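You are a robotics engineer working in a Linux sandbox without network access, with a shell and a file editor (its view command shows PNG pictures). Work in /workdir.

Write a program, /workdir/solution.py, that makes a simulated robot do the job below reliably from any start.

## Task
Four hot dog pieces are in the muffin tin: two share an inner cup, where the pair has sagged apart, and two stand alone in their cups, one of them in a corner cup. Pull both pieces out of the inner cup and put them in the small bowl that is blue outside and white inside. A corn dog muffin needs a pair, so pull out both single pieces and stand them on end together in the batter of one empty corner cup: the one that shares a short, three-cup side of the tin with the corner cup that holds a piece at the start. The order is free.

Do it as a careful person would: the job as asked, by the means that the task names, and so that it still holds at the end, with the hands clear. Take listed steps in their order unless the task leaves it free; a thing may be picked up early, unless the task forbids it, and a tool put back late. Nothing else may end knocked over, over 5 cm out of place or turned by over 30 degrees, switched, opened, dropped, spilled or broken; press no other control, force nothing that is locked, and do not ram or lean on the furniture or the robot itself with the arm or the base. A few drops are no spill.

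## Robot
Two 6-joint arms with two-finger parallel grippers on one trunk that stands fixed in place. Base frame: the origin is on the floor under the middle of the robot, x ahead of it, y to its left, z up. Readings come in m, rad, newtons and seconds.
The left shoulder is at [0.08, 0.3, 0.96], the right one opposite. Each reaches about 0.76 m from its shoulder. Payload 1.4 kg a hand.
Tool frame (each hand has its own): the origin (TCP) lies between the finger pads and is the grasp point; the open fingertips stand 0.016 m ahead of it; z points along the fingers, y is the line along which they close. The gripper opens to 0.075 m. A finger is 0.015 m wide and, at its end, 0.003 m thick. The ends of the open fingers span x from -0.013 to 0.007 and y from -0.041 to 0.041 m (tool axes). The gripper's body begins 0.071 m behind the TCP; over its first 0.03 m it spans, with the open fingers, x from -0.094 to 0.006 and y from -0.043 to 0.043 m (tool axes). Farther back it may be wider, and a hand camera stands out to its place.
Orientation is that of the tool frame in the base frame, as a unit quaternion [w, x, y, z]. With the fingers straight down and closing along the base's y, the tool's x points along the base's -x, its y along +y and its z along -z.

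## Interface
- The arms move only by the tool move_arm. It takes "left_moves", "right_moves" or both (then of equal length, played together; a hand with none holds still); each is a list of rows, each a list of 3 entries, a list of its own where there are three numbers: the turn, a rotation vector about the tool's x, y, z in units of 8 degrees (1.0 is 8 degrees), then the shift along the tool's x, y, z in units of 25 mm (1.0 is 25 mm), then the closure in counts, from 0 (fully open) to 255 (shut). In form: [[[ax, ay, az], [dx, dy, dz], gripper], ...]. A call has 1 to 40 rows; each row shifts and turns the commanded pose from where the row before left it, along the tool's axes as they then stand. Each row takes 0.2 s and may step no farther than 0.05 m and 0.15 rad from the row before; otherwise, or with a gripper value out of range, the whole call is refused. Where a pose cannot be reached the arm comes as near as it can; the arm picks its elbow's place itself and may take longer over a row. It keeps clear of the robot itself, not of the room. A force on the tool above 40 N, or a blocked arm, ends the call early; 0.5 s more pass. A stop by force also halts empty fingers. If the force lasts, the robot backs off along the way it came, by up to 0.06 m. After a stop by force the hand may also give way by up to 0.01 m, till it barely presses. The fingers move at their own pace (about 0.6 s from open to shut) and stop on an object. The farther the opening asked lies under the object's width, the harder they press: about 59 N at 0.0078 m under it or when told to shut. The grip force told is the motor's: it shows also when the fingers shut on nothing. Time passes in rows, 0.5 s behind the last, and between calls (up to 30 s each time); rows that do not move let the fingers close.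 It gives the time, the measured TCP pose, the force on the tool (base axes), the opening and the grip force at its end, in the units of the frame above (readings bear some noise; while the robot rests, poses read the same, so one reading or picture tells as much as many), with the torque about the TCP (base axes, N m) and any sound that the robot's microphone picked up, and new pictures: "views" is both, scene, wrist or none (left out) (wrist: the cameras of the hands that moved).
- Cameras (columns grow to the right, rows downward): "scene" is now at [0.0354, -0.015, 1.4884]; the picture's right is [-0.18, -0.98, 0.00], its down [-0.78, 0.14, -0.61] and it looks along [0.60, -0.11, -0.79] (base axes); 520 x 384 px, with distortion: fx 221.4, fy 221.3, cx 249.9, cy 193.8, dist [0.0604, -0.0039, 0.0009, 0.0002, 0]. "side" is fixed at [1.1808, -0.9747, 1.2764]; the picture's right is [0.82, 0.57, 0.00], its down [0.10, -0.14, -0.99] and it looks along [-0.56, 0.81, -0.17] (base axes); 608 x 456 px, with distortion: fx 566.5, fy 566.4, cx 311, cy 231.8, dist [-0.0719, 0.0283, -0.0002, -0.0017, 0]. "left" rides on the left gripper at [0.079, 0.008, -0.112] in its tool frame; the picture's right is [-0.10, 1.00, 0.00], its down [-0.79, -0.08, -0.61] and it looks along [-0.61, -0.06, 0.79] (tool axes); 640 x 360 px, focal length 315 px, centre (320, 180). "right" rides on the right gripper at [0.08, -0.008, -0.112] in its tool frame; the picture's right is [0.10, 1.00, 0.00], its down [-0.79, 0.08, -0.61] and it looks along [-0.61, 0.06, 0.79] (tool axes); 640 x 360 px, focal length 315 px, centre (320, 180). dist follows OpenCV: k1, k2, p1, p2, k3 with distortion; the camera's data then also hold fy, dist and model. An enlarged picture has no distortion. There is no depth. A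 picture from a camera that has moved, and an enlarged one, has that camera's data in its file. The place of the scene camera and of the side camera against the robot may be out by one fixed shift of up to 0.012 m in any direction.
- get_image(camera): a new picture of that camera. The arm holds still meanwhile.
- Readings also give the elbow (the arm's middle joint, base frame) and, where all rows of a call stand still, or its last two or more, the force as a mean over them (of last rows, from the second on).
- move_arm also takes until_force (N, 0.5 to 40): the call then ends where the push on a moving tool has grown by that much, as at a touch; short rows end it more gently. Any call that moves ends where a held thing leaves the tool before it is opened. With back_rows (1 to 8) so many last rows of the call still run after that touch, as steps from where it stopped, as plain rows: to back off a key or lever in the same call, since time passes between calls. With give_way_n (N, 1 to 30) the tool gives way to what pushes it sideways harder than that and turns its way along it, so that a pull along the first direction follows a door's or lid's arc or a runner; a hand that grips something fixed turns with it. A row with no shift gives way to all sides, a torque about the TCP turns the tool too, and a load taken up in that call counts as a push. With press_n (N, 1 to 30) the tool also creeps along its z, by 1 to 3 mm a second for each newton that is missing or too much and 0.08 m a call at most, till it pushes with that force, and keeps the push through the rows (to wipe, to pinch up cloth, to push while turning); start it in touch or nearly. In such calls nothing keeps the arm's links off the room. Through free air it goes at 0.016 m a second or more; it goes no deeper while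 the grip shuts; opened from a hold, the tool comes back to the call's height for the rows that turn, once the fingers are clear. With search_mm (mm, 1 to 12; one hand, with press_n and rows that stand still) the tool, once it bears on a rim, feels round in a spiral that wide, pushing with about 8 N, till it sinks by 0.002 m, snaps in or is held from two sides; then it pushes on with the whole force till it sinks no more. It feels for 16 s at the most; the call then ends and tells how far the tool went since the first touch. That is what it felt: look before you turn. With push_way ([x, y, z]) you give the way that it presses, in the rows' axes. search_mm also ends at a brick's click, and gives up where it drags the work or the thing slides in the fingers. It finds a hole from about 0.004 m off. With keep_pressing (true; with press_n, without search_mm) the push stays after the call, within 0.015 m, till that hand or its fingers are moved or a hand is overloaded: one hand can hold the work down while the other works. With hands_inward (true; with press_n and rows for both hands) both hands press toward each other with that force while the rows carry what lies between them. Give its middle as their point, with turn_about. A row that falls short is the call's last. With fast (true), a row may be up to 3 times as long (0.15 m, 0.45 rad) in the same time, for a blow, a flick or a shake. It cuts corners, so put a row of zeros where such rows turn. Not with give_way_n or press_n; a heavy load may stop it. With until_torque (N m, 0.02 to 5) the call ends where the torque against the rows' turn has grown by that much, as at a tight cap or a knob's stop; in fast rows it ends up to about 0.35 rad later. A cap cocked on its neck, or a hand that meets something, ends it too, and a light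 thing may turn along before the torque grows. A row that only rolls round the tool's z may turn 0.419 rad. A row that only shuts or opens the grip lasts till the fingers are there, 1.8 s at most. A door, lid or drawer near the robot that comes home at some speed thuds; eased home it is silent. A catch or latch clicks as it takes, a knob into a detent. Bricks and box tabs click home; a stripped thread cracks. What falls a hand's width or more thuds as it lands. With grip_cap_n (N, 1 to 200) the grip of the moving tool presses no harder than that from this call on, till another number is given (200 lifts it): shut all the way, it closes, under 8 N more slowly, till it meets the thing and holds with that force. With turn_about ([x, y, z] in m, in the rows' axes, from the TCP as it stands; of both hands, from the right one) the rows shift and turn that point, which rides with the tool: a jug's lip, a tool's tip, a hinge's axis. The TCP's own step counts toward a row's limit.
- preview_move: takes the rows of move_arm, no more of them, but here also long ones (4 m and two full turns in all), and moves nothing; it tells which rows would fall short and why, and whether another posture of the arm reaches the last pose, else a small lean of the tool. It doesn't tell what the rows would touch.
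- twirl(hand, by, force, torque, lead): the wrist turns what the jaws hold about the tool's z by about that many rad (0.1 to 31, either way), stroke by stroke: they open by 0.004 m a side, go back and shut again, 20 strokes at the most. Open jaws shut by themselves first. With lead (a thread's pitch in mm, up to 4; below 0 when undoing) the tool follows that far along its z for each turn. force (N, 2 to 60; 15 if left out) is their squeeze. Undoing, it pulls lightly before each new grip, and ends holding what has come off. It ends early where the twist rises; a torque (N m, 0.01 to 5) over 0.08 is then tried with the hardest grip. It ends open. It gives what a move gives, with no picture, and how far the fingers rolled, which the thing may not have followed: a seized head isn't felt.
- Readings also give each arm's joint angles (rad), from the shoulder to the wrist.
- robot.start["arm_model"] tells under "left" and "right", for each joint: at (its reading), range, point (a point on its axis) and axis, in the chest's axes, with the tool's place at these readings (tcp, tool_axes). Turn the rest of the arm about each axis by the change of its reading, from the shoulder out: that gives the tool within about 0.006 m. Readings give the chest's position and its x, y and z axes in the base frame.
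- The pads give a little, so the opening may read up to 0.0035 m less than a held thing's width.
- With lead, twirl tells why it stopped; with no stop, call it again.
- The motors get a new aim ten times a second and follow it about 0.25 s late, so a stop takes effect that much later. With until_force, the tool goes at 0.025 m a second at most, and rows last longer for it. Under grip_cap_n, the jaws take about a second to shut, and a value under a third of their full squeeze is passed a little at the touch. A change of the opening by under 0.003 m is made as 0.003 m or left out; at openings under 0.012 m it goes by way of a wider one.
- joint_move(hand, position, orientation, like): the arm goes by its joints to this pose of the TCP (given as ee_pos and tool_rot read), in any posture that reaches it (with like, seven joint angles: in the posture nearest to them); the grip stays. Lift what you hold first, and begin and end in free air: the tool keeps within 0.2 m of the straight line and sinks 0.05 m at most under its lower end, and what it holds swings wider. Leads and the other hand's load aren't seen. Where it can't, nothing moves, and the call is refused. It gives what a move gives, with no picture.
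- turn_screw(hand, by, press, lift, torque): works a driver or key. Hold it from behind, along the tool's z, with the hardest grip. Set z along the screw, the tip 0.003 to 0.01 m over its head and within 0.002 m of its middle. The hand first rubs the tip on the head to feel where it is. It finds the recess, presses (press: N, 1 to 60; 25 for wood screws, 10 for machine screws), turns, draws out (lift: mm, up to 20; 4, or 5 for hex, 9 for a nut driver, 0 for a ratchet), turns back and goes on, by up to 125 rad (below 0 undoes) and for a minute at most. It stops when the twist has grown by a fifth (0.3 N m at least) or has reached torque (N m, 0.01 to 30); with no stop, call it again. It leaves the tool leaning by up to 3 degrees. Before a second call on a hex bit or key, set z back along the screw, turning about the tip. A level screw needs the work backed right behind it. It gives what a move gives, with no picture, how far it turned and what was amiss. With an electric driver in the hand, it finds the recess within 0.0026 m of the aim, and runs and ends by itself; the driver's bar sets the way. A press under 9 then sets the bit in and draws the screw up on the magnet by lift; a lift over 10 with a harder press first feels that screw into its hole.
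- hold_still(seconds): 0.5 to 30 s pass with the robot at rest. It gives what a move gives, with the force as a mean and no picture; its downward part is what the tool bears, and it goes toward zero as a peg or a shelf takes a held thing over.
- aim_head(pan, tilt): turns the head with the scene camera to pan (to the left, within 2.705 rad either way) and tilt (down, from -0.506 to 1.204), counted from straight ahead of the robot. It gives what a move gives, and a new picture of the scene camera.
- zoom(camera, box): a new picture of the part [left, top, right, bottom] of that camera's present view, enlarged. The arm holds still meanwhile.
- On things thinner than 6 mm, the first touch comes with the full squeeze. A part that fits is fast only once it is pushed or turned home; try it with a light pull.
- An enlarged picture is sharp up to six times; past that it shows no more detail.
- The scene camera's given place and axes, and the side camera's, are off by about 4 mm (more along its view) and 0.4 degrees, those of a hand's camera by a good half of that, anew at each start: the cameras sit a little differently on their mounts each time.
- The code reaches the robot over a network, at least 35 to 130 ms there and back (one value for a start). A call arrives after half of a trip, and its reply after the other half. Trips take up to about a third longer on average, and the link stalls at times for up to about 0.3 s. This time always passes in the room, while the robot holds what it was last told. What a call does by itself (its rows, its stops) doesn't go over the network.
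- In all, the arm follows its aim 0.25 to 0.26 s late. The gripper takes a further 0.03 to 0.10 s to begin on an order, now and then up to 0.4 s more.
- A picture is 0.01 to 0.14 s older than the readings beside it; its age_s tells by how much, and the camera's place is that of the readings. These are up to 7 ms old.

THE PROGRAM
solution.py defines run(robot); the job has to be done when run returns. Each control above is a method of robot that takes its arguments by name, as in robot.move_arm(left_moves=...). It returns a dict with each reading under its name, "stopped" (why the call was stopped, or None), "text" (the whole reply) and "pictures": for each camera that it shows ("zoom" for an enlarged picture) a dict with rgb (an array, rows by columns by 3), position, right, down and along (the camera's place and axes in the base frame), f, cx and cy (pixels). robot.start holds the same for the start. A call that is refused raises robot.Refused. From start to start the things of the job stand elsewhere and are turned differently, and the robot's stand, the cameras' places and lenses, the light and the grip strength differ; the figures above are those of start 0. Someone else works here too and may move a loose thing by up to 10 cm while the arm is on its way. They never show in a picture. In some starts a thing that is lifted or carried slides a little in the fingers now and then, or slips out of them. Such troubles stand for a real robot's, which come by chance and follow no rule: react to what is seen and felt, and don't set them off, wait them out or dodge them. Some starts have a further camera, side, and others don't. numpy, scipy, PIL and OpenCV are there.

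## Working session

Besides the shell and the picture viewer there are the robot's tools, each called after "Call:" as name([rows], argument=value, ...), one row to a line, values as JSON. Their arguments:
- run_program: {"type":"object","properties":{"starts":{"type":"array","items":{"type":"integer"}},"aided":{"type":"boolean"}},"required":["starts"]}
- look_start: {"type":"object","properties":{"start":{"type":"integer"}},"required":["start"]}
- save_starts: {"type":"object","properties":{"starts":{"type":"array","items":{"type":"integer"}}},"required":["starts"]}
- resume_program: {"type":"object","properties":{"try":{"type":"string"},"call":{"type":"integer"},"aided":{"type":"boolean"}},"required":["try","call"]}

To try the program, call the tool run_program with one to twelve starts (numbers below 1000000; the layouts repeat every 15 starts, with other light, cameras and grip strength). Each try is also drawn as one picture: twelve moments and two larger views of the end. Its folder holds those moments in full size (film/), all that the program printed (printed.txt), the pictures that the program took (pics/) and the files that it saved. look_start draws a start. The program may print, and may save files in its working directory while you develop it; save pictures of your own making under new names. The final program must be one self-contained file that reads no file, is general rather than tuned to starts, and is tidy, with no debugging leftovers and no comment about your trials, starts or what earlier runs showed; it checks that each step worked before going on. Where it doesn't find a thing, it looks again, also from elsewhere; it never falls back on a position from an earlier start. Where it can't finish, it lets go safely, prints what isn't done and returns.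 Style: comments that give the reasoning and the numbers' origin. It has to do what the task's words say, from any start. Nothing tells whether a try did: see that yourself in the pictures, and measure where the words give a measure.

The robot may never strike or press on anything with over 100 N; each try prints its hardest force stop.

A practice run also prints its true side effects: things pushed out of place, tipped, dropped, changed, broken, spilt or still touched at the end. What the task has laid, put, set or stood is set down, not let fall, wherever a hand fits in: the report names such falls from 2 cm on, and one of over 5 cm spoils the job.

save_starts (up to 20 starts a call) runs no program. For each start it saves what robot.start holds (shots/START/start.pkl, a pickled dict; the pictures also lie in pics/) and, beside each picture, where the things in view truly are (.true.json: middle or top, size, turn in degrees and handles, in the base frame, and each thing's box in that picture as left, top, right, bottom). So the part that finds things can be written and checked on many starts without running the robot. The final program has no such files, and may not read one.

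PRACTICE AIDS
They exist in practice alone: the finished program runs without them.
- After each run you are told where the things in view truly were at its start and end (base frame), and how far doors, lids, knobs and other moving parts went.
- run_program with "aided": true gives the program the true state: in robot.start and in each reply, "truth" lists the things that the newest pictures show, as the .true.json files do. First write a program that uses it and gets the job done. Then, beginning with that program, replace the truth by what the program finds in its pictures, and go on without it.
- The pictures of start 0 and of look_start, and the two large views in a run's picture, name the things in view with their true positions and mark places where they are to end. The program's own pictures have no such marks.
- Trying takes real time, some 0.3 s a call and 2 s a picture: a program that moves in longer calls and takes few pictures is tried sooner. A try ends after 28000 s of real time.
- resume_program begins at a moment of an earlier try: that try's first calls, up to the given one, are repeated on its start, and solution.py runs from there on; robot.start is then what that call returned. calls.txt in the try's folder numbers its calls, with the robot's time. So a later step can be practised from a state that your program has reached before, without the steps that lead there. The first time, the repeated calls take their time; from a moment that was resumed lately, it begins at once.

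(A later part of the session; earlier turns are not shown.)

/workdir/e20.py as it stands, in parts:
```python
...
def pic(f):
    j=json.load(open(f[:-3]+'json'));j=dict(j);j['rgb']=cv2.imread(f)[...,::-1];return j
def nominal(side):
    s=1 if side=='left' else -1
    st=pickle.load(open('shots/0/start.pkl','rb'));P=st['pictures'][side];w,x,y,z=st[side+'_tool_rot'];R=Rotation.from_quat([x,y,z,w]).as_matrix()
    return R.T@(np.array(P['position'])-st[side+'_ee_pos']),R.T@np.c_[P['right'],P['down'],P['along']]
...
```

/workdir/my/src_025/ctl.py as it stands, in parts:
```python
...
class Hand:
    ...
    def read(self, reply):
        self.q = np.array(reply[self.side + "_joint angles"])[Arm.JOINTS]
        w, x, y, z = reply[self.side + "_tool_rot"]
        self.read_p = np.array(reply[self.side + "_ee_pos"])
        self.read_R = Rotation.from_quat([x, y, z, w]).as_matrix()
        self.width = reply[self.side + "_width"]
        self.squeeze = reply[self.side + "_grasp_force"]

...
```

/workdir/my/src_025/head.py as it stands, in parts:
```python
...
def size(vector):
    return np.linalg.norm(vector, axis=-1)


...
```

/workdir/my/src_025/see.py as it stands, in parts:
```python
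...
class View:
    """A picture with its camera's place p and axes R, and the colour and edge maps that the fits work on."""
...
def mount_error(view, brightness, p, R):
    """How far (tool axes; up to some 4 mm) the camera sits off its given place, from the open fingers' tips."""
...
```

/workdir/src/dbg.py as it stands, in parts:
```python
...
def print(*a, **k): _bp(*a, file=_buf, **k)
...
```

```bash
cd /workdir && sed -i "2s/.*/import sys;exec(open('src\/head.py').read()+open(sys.argv[1] if sys.argv[1].endswith('.py') else 'src\/see.py').read())/" e20.py && python3 e20.py runs/027_start108 left
```

```text
/004_left.png [402.2 128.2 232.6 142.7] [array([404.6, 127.5]), array([250.3, 130.5])] [  4.8  -4.5 -14. ]
/015_left.png [402.2 128.2 232.6 142.7] [array([404.6, 127.5]), None] None
/024_left.png [402.2 128.2 232.6 142.7] [array([404.6, 127.5]), None] None
/060_left.png [402.2 128.2 232.6 142.7] [array([404.6, 127.5]), array([236.5, 141.5])] [ 0.4 -1.4 -1.4]
/069_left.png [402.2 128.2 232.6 142.7] [array([404.6, 127.5]), array([236.5, 141.5])] [ 0.4 -1.4 -1.4]
```

View /workdir/my/o.png

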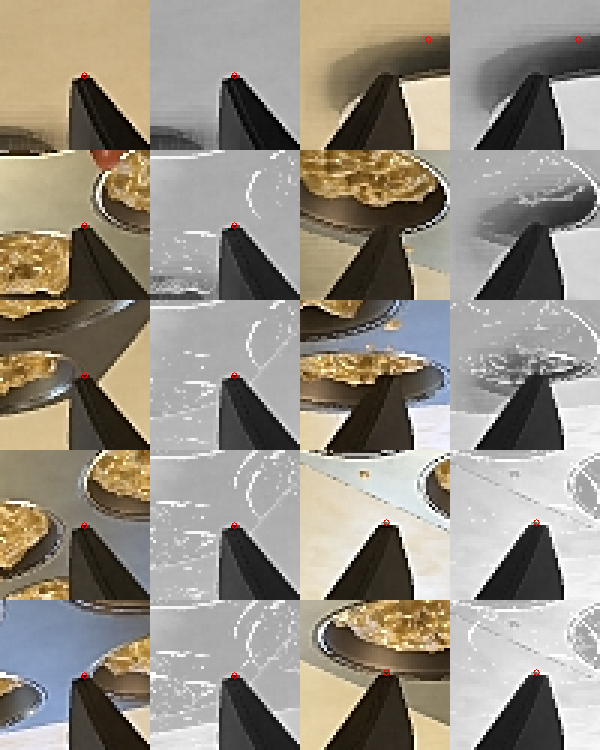

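```bash
cd /workdir && cat > e21.py <<'EOF'
import sys
exec(open('e20.py').read().split("if __name__")[0])
from multiprocessing import Pool
def one(a):
    d,side=a;t,Rc=nominal(side);br=0;es=[]
    for f in sorted(glob.glob(d+'/pics/*_%s.png'%side))[1:4]:
        P=pic(f);v=View.__new__(View);v.p=np.array(P['position']);v.R=Rotation.from_matrix(np.c_[P['right'],P['down'],P['along']]).as_matrix();v.f=P['f'];v.centre=np.array([P['cx'],P['cy']])-.5;v.dist=None
        R=v.R@Rc.T;p=v.p-R@t;br=np.maximum(br,P['rgb'].astype(np.float32).mean(2));e=mount_error(v,br,p,R);es.append(np.full(3,np.nan) if e is None else e*1e3)
    return d[5:]+side[0],np.array(es)
res=[one((d,s)) for d in sorted(glob.glob('runs/02[1-7]_*')) for s in('left','right')]
res=[r for r in res if len(r[1])==3]
E=np.array([r[1] for r in res]);print(E.shape,'found',np.isfinite(E[...,0]).mean(0))
last=E[:,2][np.isfinite(E[:,2,0])];print('mean',last.mean(0),'sd',last.std(0),'size pct',np.percentile(size(last),[50,90,99,100]))
for n,e in res:
    ok=e[np.isfinite(e[:,0])]
    if len(ok)==0 or np.ptp(ok,axis=0).max()>1.5 or size(ok).max()>5.5: print(n,e.ravel())
EOF
python3 e21.py x
```

```text
(168, 3, 3) found [0.8 0.9 1. ]
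mean [ 0.3 -0.1 -0.1] sd [2.2 1.8 2.2] size pct [3.2 5.3 6.6 8.1]
021_start13r [nan nan nan nan nan nan nan nan nan]
021_start28r [ nan  nan  nan -3.6  0.5  8.9  0.2 -1.3  5.4]
021_start5l [ 5.6 -1.  -2.5  5.6 -1.  -2.5  5.6 -1.  -2.5]
022_start13r [nan nan nan nan nan nan nan nan nan]
022_start3l [ 5.3  1.1 -1.4  5.4  1.1 -1.5  5.4  1.1 -1.5]
022_start3r [-5.7  5.8  6.6  nan  nan  nan  1.3  2.2 -2. ]
022_start5l [ 5.6 -1.  -2.5  5.6 -1.  -2.5  5.6 -1.  -2.5]
023_start21r [ 4.1  3.6 -2.   4.1  3.6 -2.   4.1  3.6 -2. ]
023_start23l [ 6.1 -3.7 -3.9  6.1 -3.7 -3.9  6.1 -3.7 -3.9]
024_start108l [  4.8  -4.7 -14.6   nan   nan   nan   1.5  -1.9  -3.2]
024_start109r [-0.9 -3.2 -5.3 -0.9 -3.2 -5.3 -0.9 -3.1 -5.7]
025_start1001r [nan nan nan nan nan nan nan nan nan]
025_start1004l [ 3.9 -2.8 -3.   3.9 -2.8 -3.   3.9 -2.8 -3. ]
025_start1008l [ 2.2 -6.2 -7.5 -0.3 -4.7 -2.3  0.  -4.1  1.1]
025_start1008r [-10.2   4.4  10.   -4.3   1.    2.1  -4.3   1.    2.1]
025_start1011l [ 0.5 -3.7  4.3  0.5 -3.7  4.3  0.5 -3.7  4.3]
026_start121l [ 4.5 -0.2 -3.5  5.2 -0.2 -4.3  5.3 -0.3 -3.9]
026_start123r [-5.4  6.4  6.6  0.8  3.7  0.3  0.8  3.7  0.3]
026_start126r [ 0.9  1.9 -5.1  0.8  1.8 -5.   0.8  1.8 -5. ]
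027_start108l [  4.8  -4.5 -14.    nan   nan   nan   nan   nan   nan]
027_start133r [nan nan nan nan nan nan nan nan nan]
027_start134r [1.1 1.5 5.2 0.9 1.5 5.1 1.1 1.5 4.9]
027_start136r [nan nan nan nan nan nan nan nan nan]
027_start138r [-8.5  4.9 11.4 -0.8  0.6  0.8 -0.8  0.6  0.8]
```

```bash
cd /workdir && cat build.sh && wc -l src/*.py && grep -n "def mount_error" -A60 src/see.py
```

```text
#!/bin/bash
cd /workdir
cat src/head.py src/see.py src/ctl.py src/job.py src/act.py > solution.py
[ "$1" = final ] || cat src/dbg.py >> solution.py
[ "$1" = drop -o "$1" = move ] && sed -i "s/^FAULT = False/FAULT = '$1'/" solution.py
python3 -c "import ast;ast.parse(open('solution.py').read())"; python3 -m pyflakes solution.py 2>/dev/null | head
  433 src/act.py
  258 src/ctl.py
  166 src/ctl_old.py
  135 src/dbg.py
   77 src/head.py
  272 src/job.py
  553 src/see.py
 1894 total
546:def mount_error(view, brightness, p, R):
547-    """How far (tool axes; up to some 4 mm) the camera sits off its given place, from the open fingers' tips."""
548-    tips = p + np.array([TIP + side * (OPEN / 2 + 0.0019) * CLOSING for side in (1, -1)]) @ R.T
549-    found = [find_fingertip(brightness, guess) for guess in view.project(tips)]
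550-    if any(pixel is None for pixel in found):
551-        return None
552-    return least_squares(lambda x: np.r_[(view.project(tips - R @ x) - found).ravel(), x / 0.004],
553-                         np.zeros(3), x_scale=0.001).x
```

```bash
cd /workdir && grep -n "mount" src/*.py
```

```text
src/ctl.py:85:        self.mount, self.brightest = np.zeros(3), 0         # the camera's offset, and the picture it is found in
src/ctl.py:240:            error = mount_error(view, self.brightest, self.read_p, self.read_R)
src/ctl.py:242:                self.mount = error
src/ctl.py:243:        view.p += self.read_R @ self.mount
src/see.py:546:def mount_error(view, brightness, p, R):
```

```bash
cd /workdir && cat src/head.py src/ctl.py
```

```text
"""Moves the sagged pair of hot dog pieces to the blue bowl and stands the two single pieces in the free corner cup.

The arms' readings are a centimetre and some degrees off, while a piece is only 9 mm thick. So the tin serves as the
measuring frame: each picture is fitted to the rims of its twelve cups, which tells where the camera, and with it the
hand, really is. The pieces are fitted to the red outlines in three such pictures. The job is a loop of "look, then do
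the next thing that is missing", so a piece that slipped or toppled, or a bowl that was moved, is just a new state.

Units are metres, radians and newtons; places are in the base frame unless noted.
"""
from contextlib import suppress
from itertools import product

import cv2
import numpy as np
from scipy import ndimage
from scipy.optimize import least_squares, linear_sum_assignment
from scipy.spatial.transform import Rotation

# Sizes of the kitchen's things. Where they stand and how they are turned is found in the pictures.
WORKTOP = 0.91                                  # height of the counter
TIN_TOP = WORKTOP + 0.031
TIN_HALF = np.array([0.172, 0.138])             # half of the tin's length and width
CUPS = np.array([[x, y, 0] for x in (-0.126, -0.042, 0.042, 0.126) for y in (-0.087, 0, 0.087)])  # from its middle
CORNER_MATES = {0: 2, 2: 0, 9: 11, 11: 9}       # corner cups that share a three-cup side, as indices into CUPS
CUP_RIM = 0.0345                                # radius
CUP_FLOOR = WORKTOP + 0.002
BATTER = TIN_TOP + 0.004                        # its highest lumps
BATTER_DIP = 0.008                              # its hollows, under the tin's top
FINGER_DIP = 0.015                              # fingertips may go this far under that top, half way to the floor
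BOWL_RIM = 0.074                                # radius
BOWL_TOP = WORKTOP + 0.067
BOWL_FLOOR = WORKTOP + 0.007
PIECE_HALF = np.array([0.010, 0.0048, 0.010])   # a split sausage: half width, half thickness, rounding of its end
PIECE_LENGTH = 0.056                            # middle of the range, 5 to 6.5 cm; each one is measured

# The gripper, from the robot's description (tool frame).
OPEN = 0.075
TIP = np.array([0.007, 0, 0.016])
CAMERA = np.array([0.079, 0, -0.112])

UP = np.array([0.0, 0.0, 1.0])
CLOSING = np.array([0.0, 1.0, 0.0])             # the fingers' line of closing in the tool frame


class Setback(Exception):
    """A step did not go as planned; the job takes a fresh look and goes on from what it sees."""


def turn(vector):
    """Rotation matrix of a rotation vector."""
    return cv2.Rodrigues(np.asarray(vector, float))[0]


def turn_vector(matrix):
    return Rotation.from_matrix(matrix).as_rotvec()


def size(vector):
    return np.linalg.norm(vector, axis=-1)


def unit(vector):
    return vector / (size(vector)[..., None] + 1e-12)


def level(angle):
    """Horizontal unit vector with this heading."""
    return np.stack([np.cos(angle), np.sin(angle), 0 * angle], -1)


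def heading(vector):
    return np.arctan2(vector[..., 1], vector[..., 0])


def grid(*values):
    """All combinations of the values, as one flat array for each."""
    return [v.ravel() for v in np.meshgrid(*values)]


# ---------------------------------------------------------------------------------------------------------------------
# Arms and grippers
# ---------------------------------------------------------------------------------------------------------------------

HOVER = WORKTOP + 0.14      # travel height of the TCP: a held piece's foot clears the bowl and other pieces by 2 cm

# Friction leaves each joint this far short of its aim, on the side it came from.
PLAY = np.array([0.003, 0.014, 0.008, 0.007, 0.004, 0.004])

# The grip is set by the opening, since a cap on the force is passed at the touch, which crushes food. The force grows
# by 7.6 N a millimetre, so the first opening of each list holds a piece (9 by 19 mm) with 4 to 8 N; the further ones
# are for a piece that is thinner, dented or at a slant.
THIN_OPENINGS = [0.0081, 0.0078, 0.0074, 0.0069, 0.0064]
WIDE_OPENINGS = [0.0181, 0.0170, 0.0158, 0.0144]
RUN_UP = 0.0047             # the gripper does not make changes under 3 mm truly, so each opening is met from afar
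HELD, GENTLE = 3, 18        # newtons: enough for a piece of a few grams; most that it is left to bear


def tool_axes(yaw, tilt):
    """Fingers that close along a level line and are tilted from straight down toward the heading yaw."""
    ahead, side = level(np.asarray(yaw)), level(np.asarray(yaw) + np.pi / 2)
    fingers = np.sin(tilt)[..., None] * ahead - np.cos(tilt)[..., None] * UP
    return np.stack([np.cross(side, fingers), side, fingers], -1)


class Arm:
    """Kinematics from the robot's arm model, for many poses at once."""
    JOINTS = [0, 1, 3, 4, 5, 6]     # the third of the seven readings belongs to no moving joint
    ELBOW = 2

    def __init__(self, start, side):
        model = start["arm_model"][side]
        chest = np.array(start["chest position"])
        self.rest = np.array(model["at"])[self.JOINTS]
        self.points = np.array(model["point"])[self.JOINTS] + chest
        self.axes = unit(np.array(model["axis"])[self.JOINTS])
        self.cross = [np.cross(np.eye(3), axis) for axis in self.axes]
        self.tcp = np.array(model["tcp"]) + chest
        self.tool = Rotation.from_matrix(np.array(model["tool_axes"]).T).as_matrix()
        limits = np.array(model["range"])[self.JOINTS]
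        self.low, self.high = limits[:, 0] + 0.05, limits[:, 1] - 0.05
        self.low[self.ELBOW] = 0.5      # it is straight at 0.24, and near that the robot may bend it the wrong way

    def chain(self, q):
        """The tool's places and axes, and the joints' points and axes, for rows of joint angles."""
        R, t, points, axes = np.tile(np.eye(3), (len(q), 1, 1)), 0, [], []
        for point, axis, K, angle in zip(self.points, self.axes, self.cross, (q - self.rest).T[..., None, None]):
            points.append(R @ point + t)
            axes.append(R @ axis)
            R = R @ (np.eye(3) + np.sin(angle) * K + (1 - np.cos(angle)) * K @ K)
            t = points[-1] - R @ point
        return R @ self.tcp + t, R @ self.tool, np.stack(points, 1), np.stack(axes, 1)

    def pose(self, q):
        p, R = self.chain(q[None])[:2]
        return p[0], R[0]

    def solve(self, p, R, q):
        """Joint angles for each pose by damped least squares from q, and what is missed; 1 rad counts as 4 cm."""
        q = np.tile(np.clip(q, self.low, self.high), (len(p), 1))
        for _ in range(30):
            here, axes_now, points, axes = self.chain(q)
            error = np.c_[p - here, 0.04 * turn_vector(R @ axes_now.transpose(0, 2, 1))]
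            J = np.concatenate([np.cross(axes, here[:, None] - points), 0.04 * axes], 2)
            for _ in range(2):      # the second pass does without the joints that press against a limit
                step = np.linalg.solve(J @ J.transpose(0, 2, 1) + 2e-5 * np.eye(6), J @ error[..., None])[..., 0]
                J[((q <= self.low) & (step < 0)) | ((q >= self.high) & (step > 0))] = 0
            largest = np.abs(step).max(1, keepdims=True)
            if largest.max() < 2e-4:
                break
            q = np.clip(q + step * 0.3 / np.maximum(largest, 0.3), self.low, self.high)
        return q, size(error)


class Hand:
    """One arm with its gripper and camera. p and R are the tool's pose as corrected by the latest picture."""

    def __init__(self, robot, side):
        self.robot, self.side, self.arm = robot, side, Arm(robot.start, side)
        self.sign = 1 if side == "left" else -1
        self.shoulder = self.arm.points[0]
        self.shift, self.twist = np.zeros(3), np.eye(3)     # from the pose as read to the true one
        self.mount, self.brightest = np.zeros(3), 0         # the camera's offset, and the picture it is found in
        self.closure = 0
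        self.read(robot.start)
        self.aim = self.sent_aim = self.arm.pose(self.q)    # the commanded pose, which rows are steps from
        self.way = np.zeros(6)                              # which way each joint last went
        self.trim = np.zeros(6)                             # what it lagged beyond its PLAY in this descent

    def read(self, reply):
        self.q = np.array(reply[self.side + "_joint angles"])[Arm.JOINTS]
        w, x, y, z = reply[self.side + "_tool_rot"]
        self.read_p = np.array(reply[self.side + "_ee_pos"])
        self.read_R = Rotation.from_quat([x, y, z, w]).as_matrix()
        self.width = reply[self.side + "_width"]
        self.squeeze = reply[self.side + "_grasp_force"]

    @property
    def p(self):
        return self.read_p + self.shift

    @property
    def R(self):
        return self.read_R @ self.twist

    def joints_for(self, p, R):
        return self.arm.solve(p - self.shift, R @ self.twist.T, self.q)

    def send(self, rows, **options):
        try:
            reply = self.robot.move_arm(**{self.side + "_moves": rows}, **options)
        except self.robot.Refused as refusal:
            self.aim = self.sent_aim
            raise Setback(f"the {self.side} arm refused a move: {refusal}") from None
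        self.read(reply)
        self.sent_aim = self.aim
        if reply["stopped"] or any("out of reach" in key for key in reply):
            self.aim = self.sent_aim = self.read_p, self.read_R     # the robot then commands where it is
            raise Setback(reply["stopped"] or f"a pose is out of the {self.side} arm's reach")
        return reply

    def rows_to(self, p, R):
        """Rows from the commanded pose to this one, within the limits of 0.05 m and 0.15 rad a row."""
        p0, R0 = self.aim
        spin = turn_vector(R0.T @ R)
        count = int(max(size(p - p0) / 0.045, size(spin) / 0.14)) + 1
        self.aim = p, R
        shifts = [(p - p0) @ R0 @ turn(spin * row / count) / count for row in range(count)]
        return [[(np.degrees(spin) / count / 8).tolist(), (shift / 0.025).tolist(), self.closure] for shift in shifts]

    def path(self, poses, step):
        """Joint angles along straight lines through the poses, at most step apart."""
        path, p0, R0 = [], self.p, self.R
        for p, R in poses:
            spin = turn_vector(R0.T @ R)
            count = int(max(size(p - p0) / step, size(spin) / min(0.12, 6 * step))) + 1
            path += [(p0 + share * (p - p0), R0 @ turn(share * spin)) for share in np.arange(1, count + 1) / count]
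            p0, R0 = p, R
        return self.joints_for(*map(np.array, zip(*path)))[0]

    def follow(self, path, ways=0):
        """Commands each joint ahead of the path by its play, the way that it goes unless ways names one."""
        rows, anchor = [], self.q
        for q in path:
            moving = np.abs(q - anchor) > 0.002
            self.way = np.where(ways, ways, np.where(moving, np.sign(q - anchor), self.way))
            anchor = np.where(moving, q, anchor)
            lead = q + self.way * PLAY + self.trim
            rows += self.rows_to(*self.arm.pose(np.clip(lead, self.arm.low - 0.025, self.arm.high + 0.025)))
            if len(rows) > 30:      # a call takes 40
                self.send(rows)
                rows = []
        if rows:
            self.send(rows)

    def move(self, *poses, step=0.03):
        """Good to about 5 mm. A row lasts 0.2 s, so step sets the speed."""
        self.trim = np.zeros(6)
        self.follow(self.path(poses, step))

    def creep(self, p, R, heights=(0.001, 0, 0)):
        """Goes down through these heights over p, making up for most of what each joint lags at each."""
        above, there = self.joints_for(np.array([p + 0.012 * UP, p]), np.array([R, R]))[0]
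        downward = np.sign(there - above) * (np.abs(there - above) > 0.005)
        for height in heights:
            if self.p[2] - p[2] > max(height, 0.0012):
                path = self.path([(p + height * UP, R)], 0.005)
                self.follow(path, downward)
                self.trim = self.trim + 0.6 * np.clip(path[-1] - self.q, -0.015, 0.015)

    def lower(self, p, R):
        """Good to about 2 mm, since no joint turns back on the last 3 cm. After an overshoot it starts over."""
        for _ in range(3):
            self.move((p + 0.03 * UP, R), step=0.015)
            self.creep(p, R, (0.018, 0.009, 0.003, 0.001, 0, 0))
            if self.p[2] - p[2] > 0.003:    # a sticking joint that breaks free can lift the hand again
                self.creep(p, R)
            if self.p[2] - p[2] > -0.0025:
                break

    def rise(self):
        """Straight up to the travel height, slowly for the 3 cm that a piece sticks in the batter."""
        p, R = self.p, self.R
        if p[2] < HOVER - 0.035:
            self.move((p + 0.03 * UP, R), step=0.006)
        if p[2] < HOVER - 0.01:
            self.move((np.r_[p[:2], HOVER], R), step=0.015)

    def jaws(self, *widths):
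        """A piece that shifts between closing fingers can stop the call; the readings tell what came of it."""
        closures = [int(round(255 * (1 - np.clip(width / OPEN, 0, 1)))) for width in widths]
        self.closure = closures[-1]
        with suppress(Setback):
            self.send([[[0, 0, 0], [0, 0, 0], closure] for closure in closures])

    def narrow(self, width):
        """Closes by 5 mm a row, so that a piece is nudged over, not flicked."""
        self.jaws(*np.arange(self.width - 0.005, width + 0.003, -0.005), width)

    def steady_squeeze(self):
        """The grip force once the fingers rest, for they may overshoot and open again; a crushing one at once."""
        for _ in range(6):
            width, squeeze = self.width, self.squeeze
            if squeeze > 40:
                break
            self.read(self.robot.hold_still(seconds=0.5))
            if abs(self.width - width) < 0.0005 and abs(self.squeeze - squeeze) < 2.5:
                break
        return self.squeeze

    def pinch(self, across):
        """Closes on a piece's faces, or across its width, by narrower and narrower openings till it is held."""
        if not across:
            self.narrow(THIN_OPENINGS[0] + RUN_UP)
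            across = self.squeeze > GENTLE and self.steady_squeeze() > GENTLE
        for opening in (WIDE_OPENINGS if across else []) + THIN_OPENINGS:
            for _ in range(3):
                if abs(self.width - opening - RUN_UP) > 0.002:
                    self.narrow(opening + RUN_UP)
                if self.squeeze < GENTLE:
                    self.jaws(opening)
                if self.steady_squeeze() < GENTLE:
                    break
                opening += 0.0003
            else:
                raise Setback("the fingers get no gentle hold")
            if self.squeeze > HELD:
                return
        raise Setback("the fingers met nothing")

    def view(self):
        """A picture from this hand's camera, placed by the corrected pose; a still row brings fresh readings too."""
        reply = self.send([[[0, 0, 0], [0, 0, 0], self.closure]], views="wrist")
        view = View(reply["pictures"][self.side])
        if self.width > OPEN - 0.001:
            # The dark fingers stay put while the background changes, so they show best in the brightest of all.
            self.brightest = np.maximum(self.brightest, view.rgb.mean(2))
            error = mount_error(view, self.brightest, self.read_p, self.read_R)
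            if error is not None:
                self.mount = error
        view.p += self.read_R @ self.mount
        R = self.R @ self.read_R.T
        view.displace(R, self.p - R @ self.read_p)
        mask_gripper(view, self.p, self.R, self.width)
        return view

    def register(self, view, thing, spread, least):
        """Corrects the hand's pose and the view by where the thing shows; False if it is not where expected."""
        for seed in range(3):
            (R, t), quality = fit_rims(view, thing, self.p, spread, seed)
            p = R.T @ (self.p - t)
            if quality > least and size(p - self.p) < 3.5 * spread[0]:
                view.displace(R.T, -R.T @ t)
                self.shift, self.twist = p - self.read_p, self.read_R.T @ R.T @ self.R
                return True
        return False
```

```bash
cd /workdir && sed -n 1,300p src/see.py
```

```text
# ---------------------------------------------------------------------------------------------------------------------
# Pictures, the tin and the bowl
# ---------------------------------------------------------------------------------------------------------------------

def blur(image, sigma):
    return cv2.GaussianBlur(image, (0, 0), sigma)


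def sample(image, pixels):
    """The image's values at any array of pixel places; zero outside. OpenCV wants them in rows of limited length."""
    shape, count = pixels.shape[:-1], pixels.size // 2
    flat = np.zeros(((count // 1024 + 1) * 1024, 2), np.float32)
    flat[:count] = np.clip(pixels.reshape(-1, 2), -1e4, 1e4)
    values = cv2.remap(image, flat.reshape(-1, 1024, 2), None, cv2.INTER_LINEAR)
    return values.reshape((-1,) + image.shape[2:])[:count].reshape(shape + image.shape[2:])


def edge_across(edges, pixels, normal):
    """How clear an edge (0 to 1) runs across the given normals."""
    e, x, y = sample(edges, pixels), normal[..., 0], normal[..., 1]
    return e[..., 0] * x * x + 2 * e[..., 1] * x * y + e[..., 2] * y * y


class View:
    """A picture with its camera's place p and axes R, and the colour and edge maps that the fits work on."""

    def __init__(self, picture):
        self.rgb = np.asarray(picture["rgb"]).astype(np.float32)
        self.p = np.array(picture["position"], float)
        self.R = Rotation.from_matrix(np.c_[picture["right"], picture["down"], picture["along"]]).as_matrix()
        self.f = float(picture["f"])
        self.centre = np.array([picture["cx"], picture["cy"]]) - 0.5
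        self.dist = picture.get("dist")
        self.free = np.ones(self.rgb.shape[:2], np.float32)     # 0 where the gripper is in the way

        # Differences of logarithms ignore brightness. Batter has red over green too, but also green over blue, hence
        # the second term; the median of the picture's brighter half takes out the camera's colour cast. Dark wood in
        # the counter's shade has the pieces' hue, but under a fifth of that half's brightness.
        r, g, b = np.moveaxis(np.log(blur(self.rgb, 0.7) + 10), -1, 0)
        red, brighter = (r - g) - 0.35 * np.maximum(g - b, 0), g > np.median(g)
        lit = (np.exp(r - np.median(g[brighter])) - 0.18) / 0.06
        self.red = np.clip(np.minimum((red - np.median(red[brighter]) - 0.12) / 0.16, lit), 0, 1)
        self.yellow = np.clip(g - b - 0.5 * np.maximum(r - g - 0.3, 0), 0, 0.7)
        self.blue = np.clip(b - r + 0.25, 0, 0.8)

        # Edge strength saturates at 4 % of contrast a pixel, so that glints count no more than faint rims.
        log = np.log(blur(self.rgb, 0.8) + 25)
        gx, gy = (cv2.Sobel(log, cv2.CV_32F, *order, scale=1 / 8) for order in ((1, 0), (0, 1)))
        edges = np.stack([(gx * gx).mean(2), (gx * gy).mean(2), (gy * gy).mean(2)], -1)
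        self.edges = edges / (edges[..., :1] + edges[..., 2:] + 0.04 ** 2)

    def displace(self, R, t):
        self.p, self.R = R @ self.p + t, R @ self.R

    def project(self, points):
        d = (points - self.p) @ self.R
        xy = d[..., :2] / np.maximum(d[..., 2:], 1e-3)
        if self.dist is not None:
            r2 = np.minimum((xy ** 2).sum(-1, keepdims=True), 4)
            xy = xy * (1 + self.dist[0] * r2 + self.dist[1] * r2 ** 2)
        return xy * self.f + self.centre

    def rays(self, pixels):
        """Lines of sight, for a picture without distortion."""
        xy = (pixels - self.centre) / self.f
        return unit(np.concatenate([xy, np.ones_like(xy[..., :1])], -1) @ self.R.T)

    def outward(self, points, out):
        """For points on a level rim: its outward normal in the picture, and the pixels to a millimetre that way."""
        here = self.project(points)
        along = self.project(points + 0.001 * np.cross(UP, out)) - here
        normal = unit(np.stack([along[..., 1], -along[..., 0]], -1))
        per_mm = ((self.project(points + 0.001 * out) - here) * normal).sum(-1, keepdims=True)
        return normal * np.sign(per_mm), np.abs(per_mm)


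class Tin:
    def __init__(self, centre, yaw):
        self.centre, self.yaw = np.array([centre[0], centre[1], TIN_TOP]), yaw
        self.axes = turn(yaw * UP)
        self.cups = self.centre + CUPS @ self.axes.T
        # Shifts by a row of cups, after which most rims still fit.
        self.repeats = [self.axes @ [0.084 * i, 0.087 * j, 0] for i in (-1, 0, 1) for j in (-1, 0, 1) if i or j]

    def rim(self, density):
        """Points on the cups' rims and their outward directions."""
        count = 3 * density // 10
        out = np.tile(level(np.arange(count) * 2 * np.pi / count), (len(CUPS), 1))
        return np.repeat(self.cups, count, 0) + CUP_RIM * out, out

    def probes(self, view):
        """Rim points, their directions, points that should have the colour, points that should not, the colour."""
        rim, out = self.rim(40)
        return rim, out, rim - 0.0195 * out - 0.005 * UP, rim + 0.0075 * out, view.yellow

    def outside(self, points):
        """How far the points lie beyond the tin's edge, seen from above; negative over the tin."""
        return (np.abs((points - self.centre) @ self.axes)[..., :2] - TIN_HALF).max(-1)

    def cup_at(self, point):
        distances = size((self.cups - point)[:, :2])
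        return int(distances.argmin()) if distances.min() < CUP_RIM else None

    def radius(self, points):
        """From the middle of the nearest cup."""
        offset = (points - self.centre) @ self.axes
        return np.hypot(*(np.abs(offset[..., k, None] - np.unique(CUPS[:, k])).min(-1) for k in (0, 1)))

    def surface(self, points, dip):
        """The sheet, and a level that lies up to dip lower in the cups, but not near their walls."""
        return TIN_TOP - np.clip(1.5 * (CUP_RIM - 0.007 - self.radius(points)), 0, dip)

    def in_metal(self, points):
        """How far balls of 4 mm round the points reach into the sheet or a cup's wall, which slopes by 1 in 4."""
        depth = TIN_TOP - points[:, 2]
        inside = np.minimum(depth, self.radius(points) - CUP_RIM + depth / 4) + 0.004
        return np.maximum(inside, 0) * (self.outside(points) < 0)


class Bowl:
    def __init__(self, centre):
        self.centre, self.repeats = np.array([centre[0], centre[1], BOWL_TOP]), []

    def rim(self, density):
        out = level(np.arange(density) * 2 * np.pi / density)
        return self.centre + BOWL_RIM * out, out

    def probes(self, view):
        """As for the tin: on the camera's side it is blue just under the rim and white just behind it."""
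        rim, out = self.rim(60)
        wall = level(heading(view.p - self.centre) + np.linspace(-1.1, 1.1, 60))
        near = self.centre + BOWL_RIM * wall
        return rim, out, near - 0.008 * UP, near - 0.008 * wall, view.blue

    def radius(self, points):
        return size((points - self.centre)[..., :2])

    def floor(self, points):
        """Height of the inside: flat for 3 cm round the middle, then a quarter ellipse up to the rim."""
        r = np.clip(self.radius(points), 0.03, BOWL_RIM) / BOWL_RIM
        return BOWL_TOP - (BOWL_TOP - BOWL_FLOOR) * np.sqrt((1 - r ** 2) / (1 - (0.03 / BOWL_RIM) ** 2))

    def contents(self, view):
        """1 at the pixels where something in the bowl would show, if it stood up to 1 cm over the rim."""
        rim, mask = self.rim(40)[0], np.zeros_like(view.red)
        ahead = rim[(rim - view.p) @ view.R[:, 2] > 0.03]
        if len(ahead):
            cv2.fillConvexPoly(mask, cv2.convexHull(view.project(np.r_[ahead, ahead + 0.01 * UP]).astype(np.int32)), 1)
        return mask

    def red_area(self, view):
        """Square metres of red that show in it."""
        return (view.red * self.contents(view) > 0.7).sum() * (size(self.centre - view.p) / view.f) ** 2


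class Counter:
    """The worktop with the tin and the bowl on it, as something to stand on, keep clear of and hide behind."""

    def __init__(self, tin=None, bowl=None):
        self.tin, self.bowl = tin, bowl

    def height(self, points, dip=FINGER_DIP):
        z = np.where(self.tin.outside(points) < 0.003, self.tin.surface(points, dip), WORKTOP)
        return np.where(self.bowl.radius(points) < BOWL_RIM, self.bowl.floor(points), z)

    def clearance(self, points):
        """Distance to the worktop, the tin or the bowl's wall, which is given 5 mm of spare room."""
        r, z = self.bowl.radius(points), points[..., 2]
        tin = np.maximum(self.tin.outside(points), z - self.tin.surface(points, FINGER_DIP))
        angle = np.linspace(0.45, np.pi / 2, 16)
        profile = np.c_[BOWL_RIM * np.sin(angle), BOWL_TOP - (BOWL_TOP - WORKTOP) * np.cos(angle)]
        wall = size(np.stack([r, np.where(r > BOWL_RIM, np.maximum(z, BOWL_TOP), z)], -1)[..., None, :] - profile)
        return np.min([z - WORKTOP, tin, wall.min(-1) - 0.005], 0)

    def hidden(self, view, points):
        """Whether the tin, its batter or the bowl's wall may lie between a point and the camera."""
        steps = points[:, None] + unit(view.p - points)[:, None] * np.arange(0, 0.12, 0.004)[:, None]
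        in_bowl = self.bowl.radius(steps) < BOWL_RIM
        through_wall = (in_bowl != in_bowl[:, :1]) & (steps[..., 2] < BOWL_TOP)
        top = np.where(self.tin.radius(steps) < CUP_RIM - 0.005, BATTER, TIN_TOP)
        in_tin = (self.tin.outside(steps) < 0) & (steps[..., 2] < top - 0.001)
        return (through_wall | in_tin).any(1)


def worktop_grid(height):
    """Places within the arms' reach, 4 mm apart."""
    x, y = np.mgrid[0.25:0.92:0.004, -0.8:0.8:0.004]
    return np.stack([x, y, np.full_like(x, height)], -1)


def spot_tins(view):
    """The likeliest rough place of the tin: evenly yellow in all twelve cups, and on none of the metal between."""
    places = worktop_grid(TIN_TOP)
    yellow = blur(sample(view.yellow, view.project(places)), 2.0)
    metal = np.array([[x, y, 0] for x in (-0.084, 0, 0.084) for y in (-0.125, -0.0435, 0.0435, 0.125)])
    padded, (rows, columns) = np.pad(yellow, 50), yellow.shape

    def yellow_at(offsets, yaw):
        cells = np.round(offsets @ turn(yaw * UP).T / 0.004).astype(int) + 50
        return np.stack([padded[i:i + rows, j:j + columns] for i, j, _ in cells])

    found = []
    for yaw in np.radians(np.arange(-90, 90, 3)):
        cups, between = yellow_at(CUPS, yaw), yellow_at(metal, yaw)
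        score = cups.mean(0) - cups.std(0) - between.mean(0) - between.std(0)
        found.append((score.max(), Tin(places.reshape(-1, 3)[score.argmax()], yaw)))
    return [max(found, key=lambda entry: entry[0])[1]]


def spot_bowls(view):
    """Up to four rough places, the best first, where a rim of the bowl's size is blue outside and not inside."""
    places = worktop_grid(BOWL_TOP)
    wall = level(heading(view.p - places)[..., None] + np.linspace(-0.9, 0.9, 9))
    near = places[..., None, :] + BOWL_RIM * wall
    outside = sample(view.blue, view.project(near - 0.009 * UP))
    inside = sample(view.blue, view.project(near - 0.02 * wall))
    score = (outside - inside).mean(-1) - 0.5 * outside.std(-1)
    peaks = np.flatnonzero((score == ndimage.maximum_filter(score, 31)) & (score > 0.02))
    return [Bowl(places.reshape(-1, 3)[k]) for k in peaks[np.argsort(-score.flat[peaks])[:4]]]


def misplacement(x, pivot):
    """Rotation and translation for a shift x[:3] and a turn x[3:] about the pivot."""
    R = turn(x[3:])
    return R, pivot + x[:3] - R @ pivot


def search_rims(view, thing, pivot, spread, seed):
    """Rough misplacement of a thing in a picture: draws many, keeps the best 50, and draws again round those.

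    The maps are blurred at first, and colour then counts most, so that the search is drawn in from afar.
    """
    rng = np.random.default_rng(seed)
    rim, out, coloured, plain, colour = thing.probes(view)
    normal, _ = view.outward(rim, out)
    points = np.concatenate([rim, rim + 0.0075 * out, coloured, plain]) - pivot
    mean, cov = np.zeros(6), np.diag(spread ** 2)
    for step, sigma in enumerate((4, 4, 3, 3, 2, 2, 1.5, 1.2, 1, 1)):
        x = rng.multivariate_normal(mean, cov, 500 if step else 2500)
        turns = Rotation.from_rotvec(x[:, 3:]).as_matrix().transpose(0, 2, 1)
        pixels = view.project(points @ turns + x[:, None, :3] + pivot).reshape(len(x), 4, -1, 2)
        edge = edge_across(blur(view.edges, sigma), pixels[:, :2], normal)
        tint = sample(blur(colour, sigma), pixels[:, 2:])
        free = sample(view.free, pixels)
        score = free[:, :2].min(1) * (edge[:, 0] - edge[:, 1])
        score += 0.4 * sigma * free[:, 2:].min(1) * (tint[:, 0] - tint[:, 1])
        best = x[np.argsort(0.1 * ((x / spread) ** 2).sum(1) - score.sum(1))[:50]]
        mean, cov = best.mean(0), 1.3 * np.cov(best.T) + np.diag((0.02 * spread) ** 2)
    return mean


def off_by_a_row(view, thing, R, t):
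    """Whether the thing's colour shows better a repeat away, by half a cup's worth (12 probes a cup)."""
    _, _, coloured, plain, colour = thing.probes(view)
    pixels = view.project((np.array([coloured, plain]) + np.array([0 * t] + thing.repeats)[:, None, None]) @ R.T + t)
    tint, free = sample(colour, pixels), sample(view.free, pixels).min(1)
    gains = (free * (tint[:, 0] - tint[:, 1])).sum(1)
    usual = gains[0] / (free[0].sum() + 1)
    scores = gains - 0.4 * usual * free.sum(1)      # so a cup in sight that is bare counts against a place
    return scores.max() > scores[0] + 6 * abs(usual)


def fit_rims(view, thing, pivot, spread, seed=0):
    """The motion (R, t) that carries the thing to where the picture shows it, and the share of its rims that fit.

    spread holds the expected sizes of the shift and of the turn about the pivot.
    """
    x = search_rims(view, thing, pivot, spread, seed)
    rim, out = thing.rim(130)

    def seen_at(x):
        R, t = misplacement(x, pivot)
        return rim @ R.T + t

    for window in (7, 5, 4, 3, 2.5, 2.5):
        # Each rim point looks this many pixels either way for an edge with plain metal or worktop 5 mm outside it;
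        # that tells the rim from the edges of the batter within.
        pixels = view.project(seen_at(x))
        normal, per_mm = view.outward(seen_at(x), out)
        offsets = np.linspace(-window, window, 21)
        lip, gap = np.maximum(0.6 * per_mm, 0.5), np.maximum(4.5 * per_mm, 2.5)

        def edge(shifts):
            lines = [pixels[:, None] + (offsets + shift)[..., None] * normal[:, None] for shift in shifts]
            return np.mean([edge_across(view.edges, line, normal[:, None]) for line in lines], 0)

        strength = (edge([-lip, 0, lip]) - edge([gap, 1.4 * gap])) * np.exp(-0.5 * (offsets / window) ** 2)
        peak = strength.max(1)
        near = np.abs(offsets - offsets[strength.argmax(1), None]) < 0.8 * window
        weight = near * np.maximum(strength - 0.7 * peak[:, None], 0)
        found = pixels + (weight @ offsets / (weight.sum(1) + 1e-9))[:, None] * normal
        visible = sample(view.free, np.stack([pixels, pixels + (1.4 * gap + window) * normal])).min(0) > 0.99
        used = visible & (peak > 0.1)

        def miss(x):
            """In units of 0.7 pixels or 0.7 mm, whichever is more."""
            return ((view.project(seen_at(x)) - found) * normal).sum(1) / (0.7 * np.hypot(1, per_mm[:, 0]))
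```

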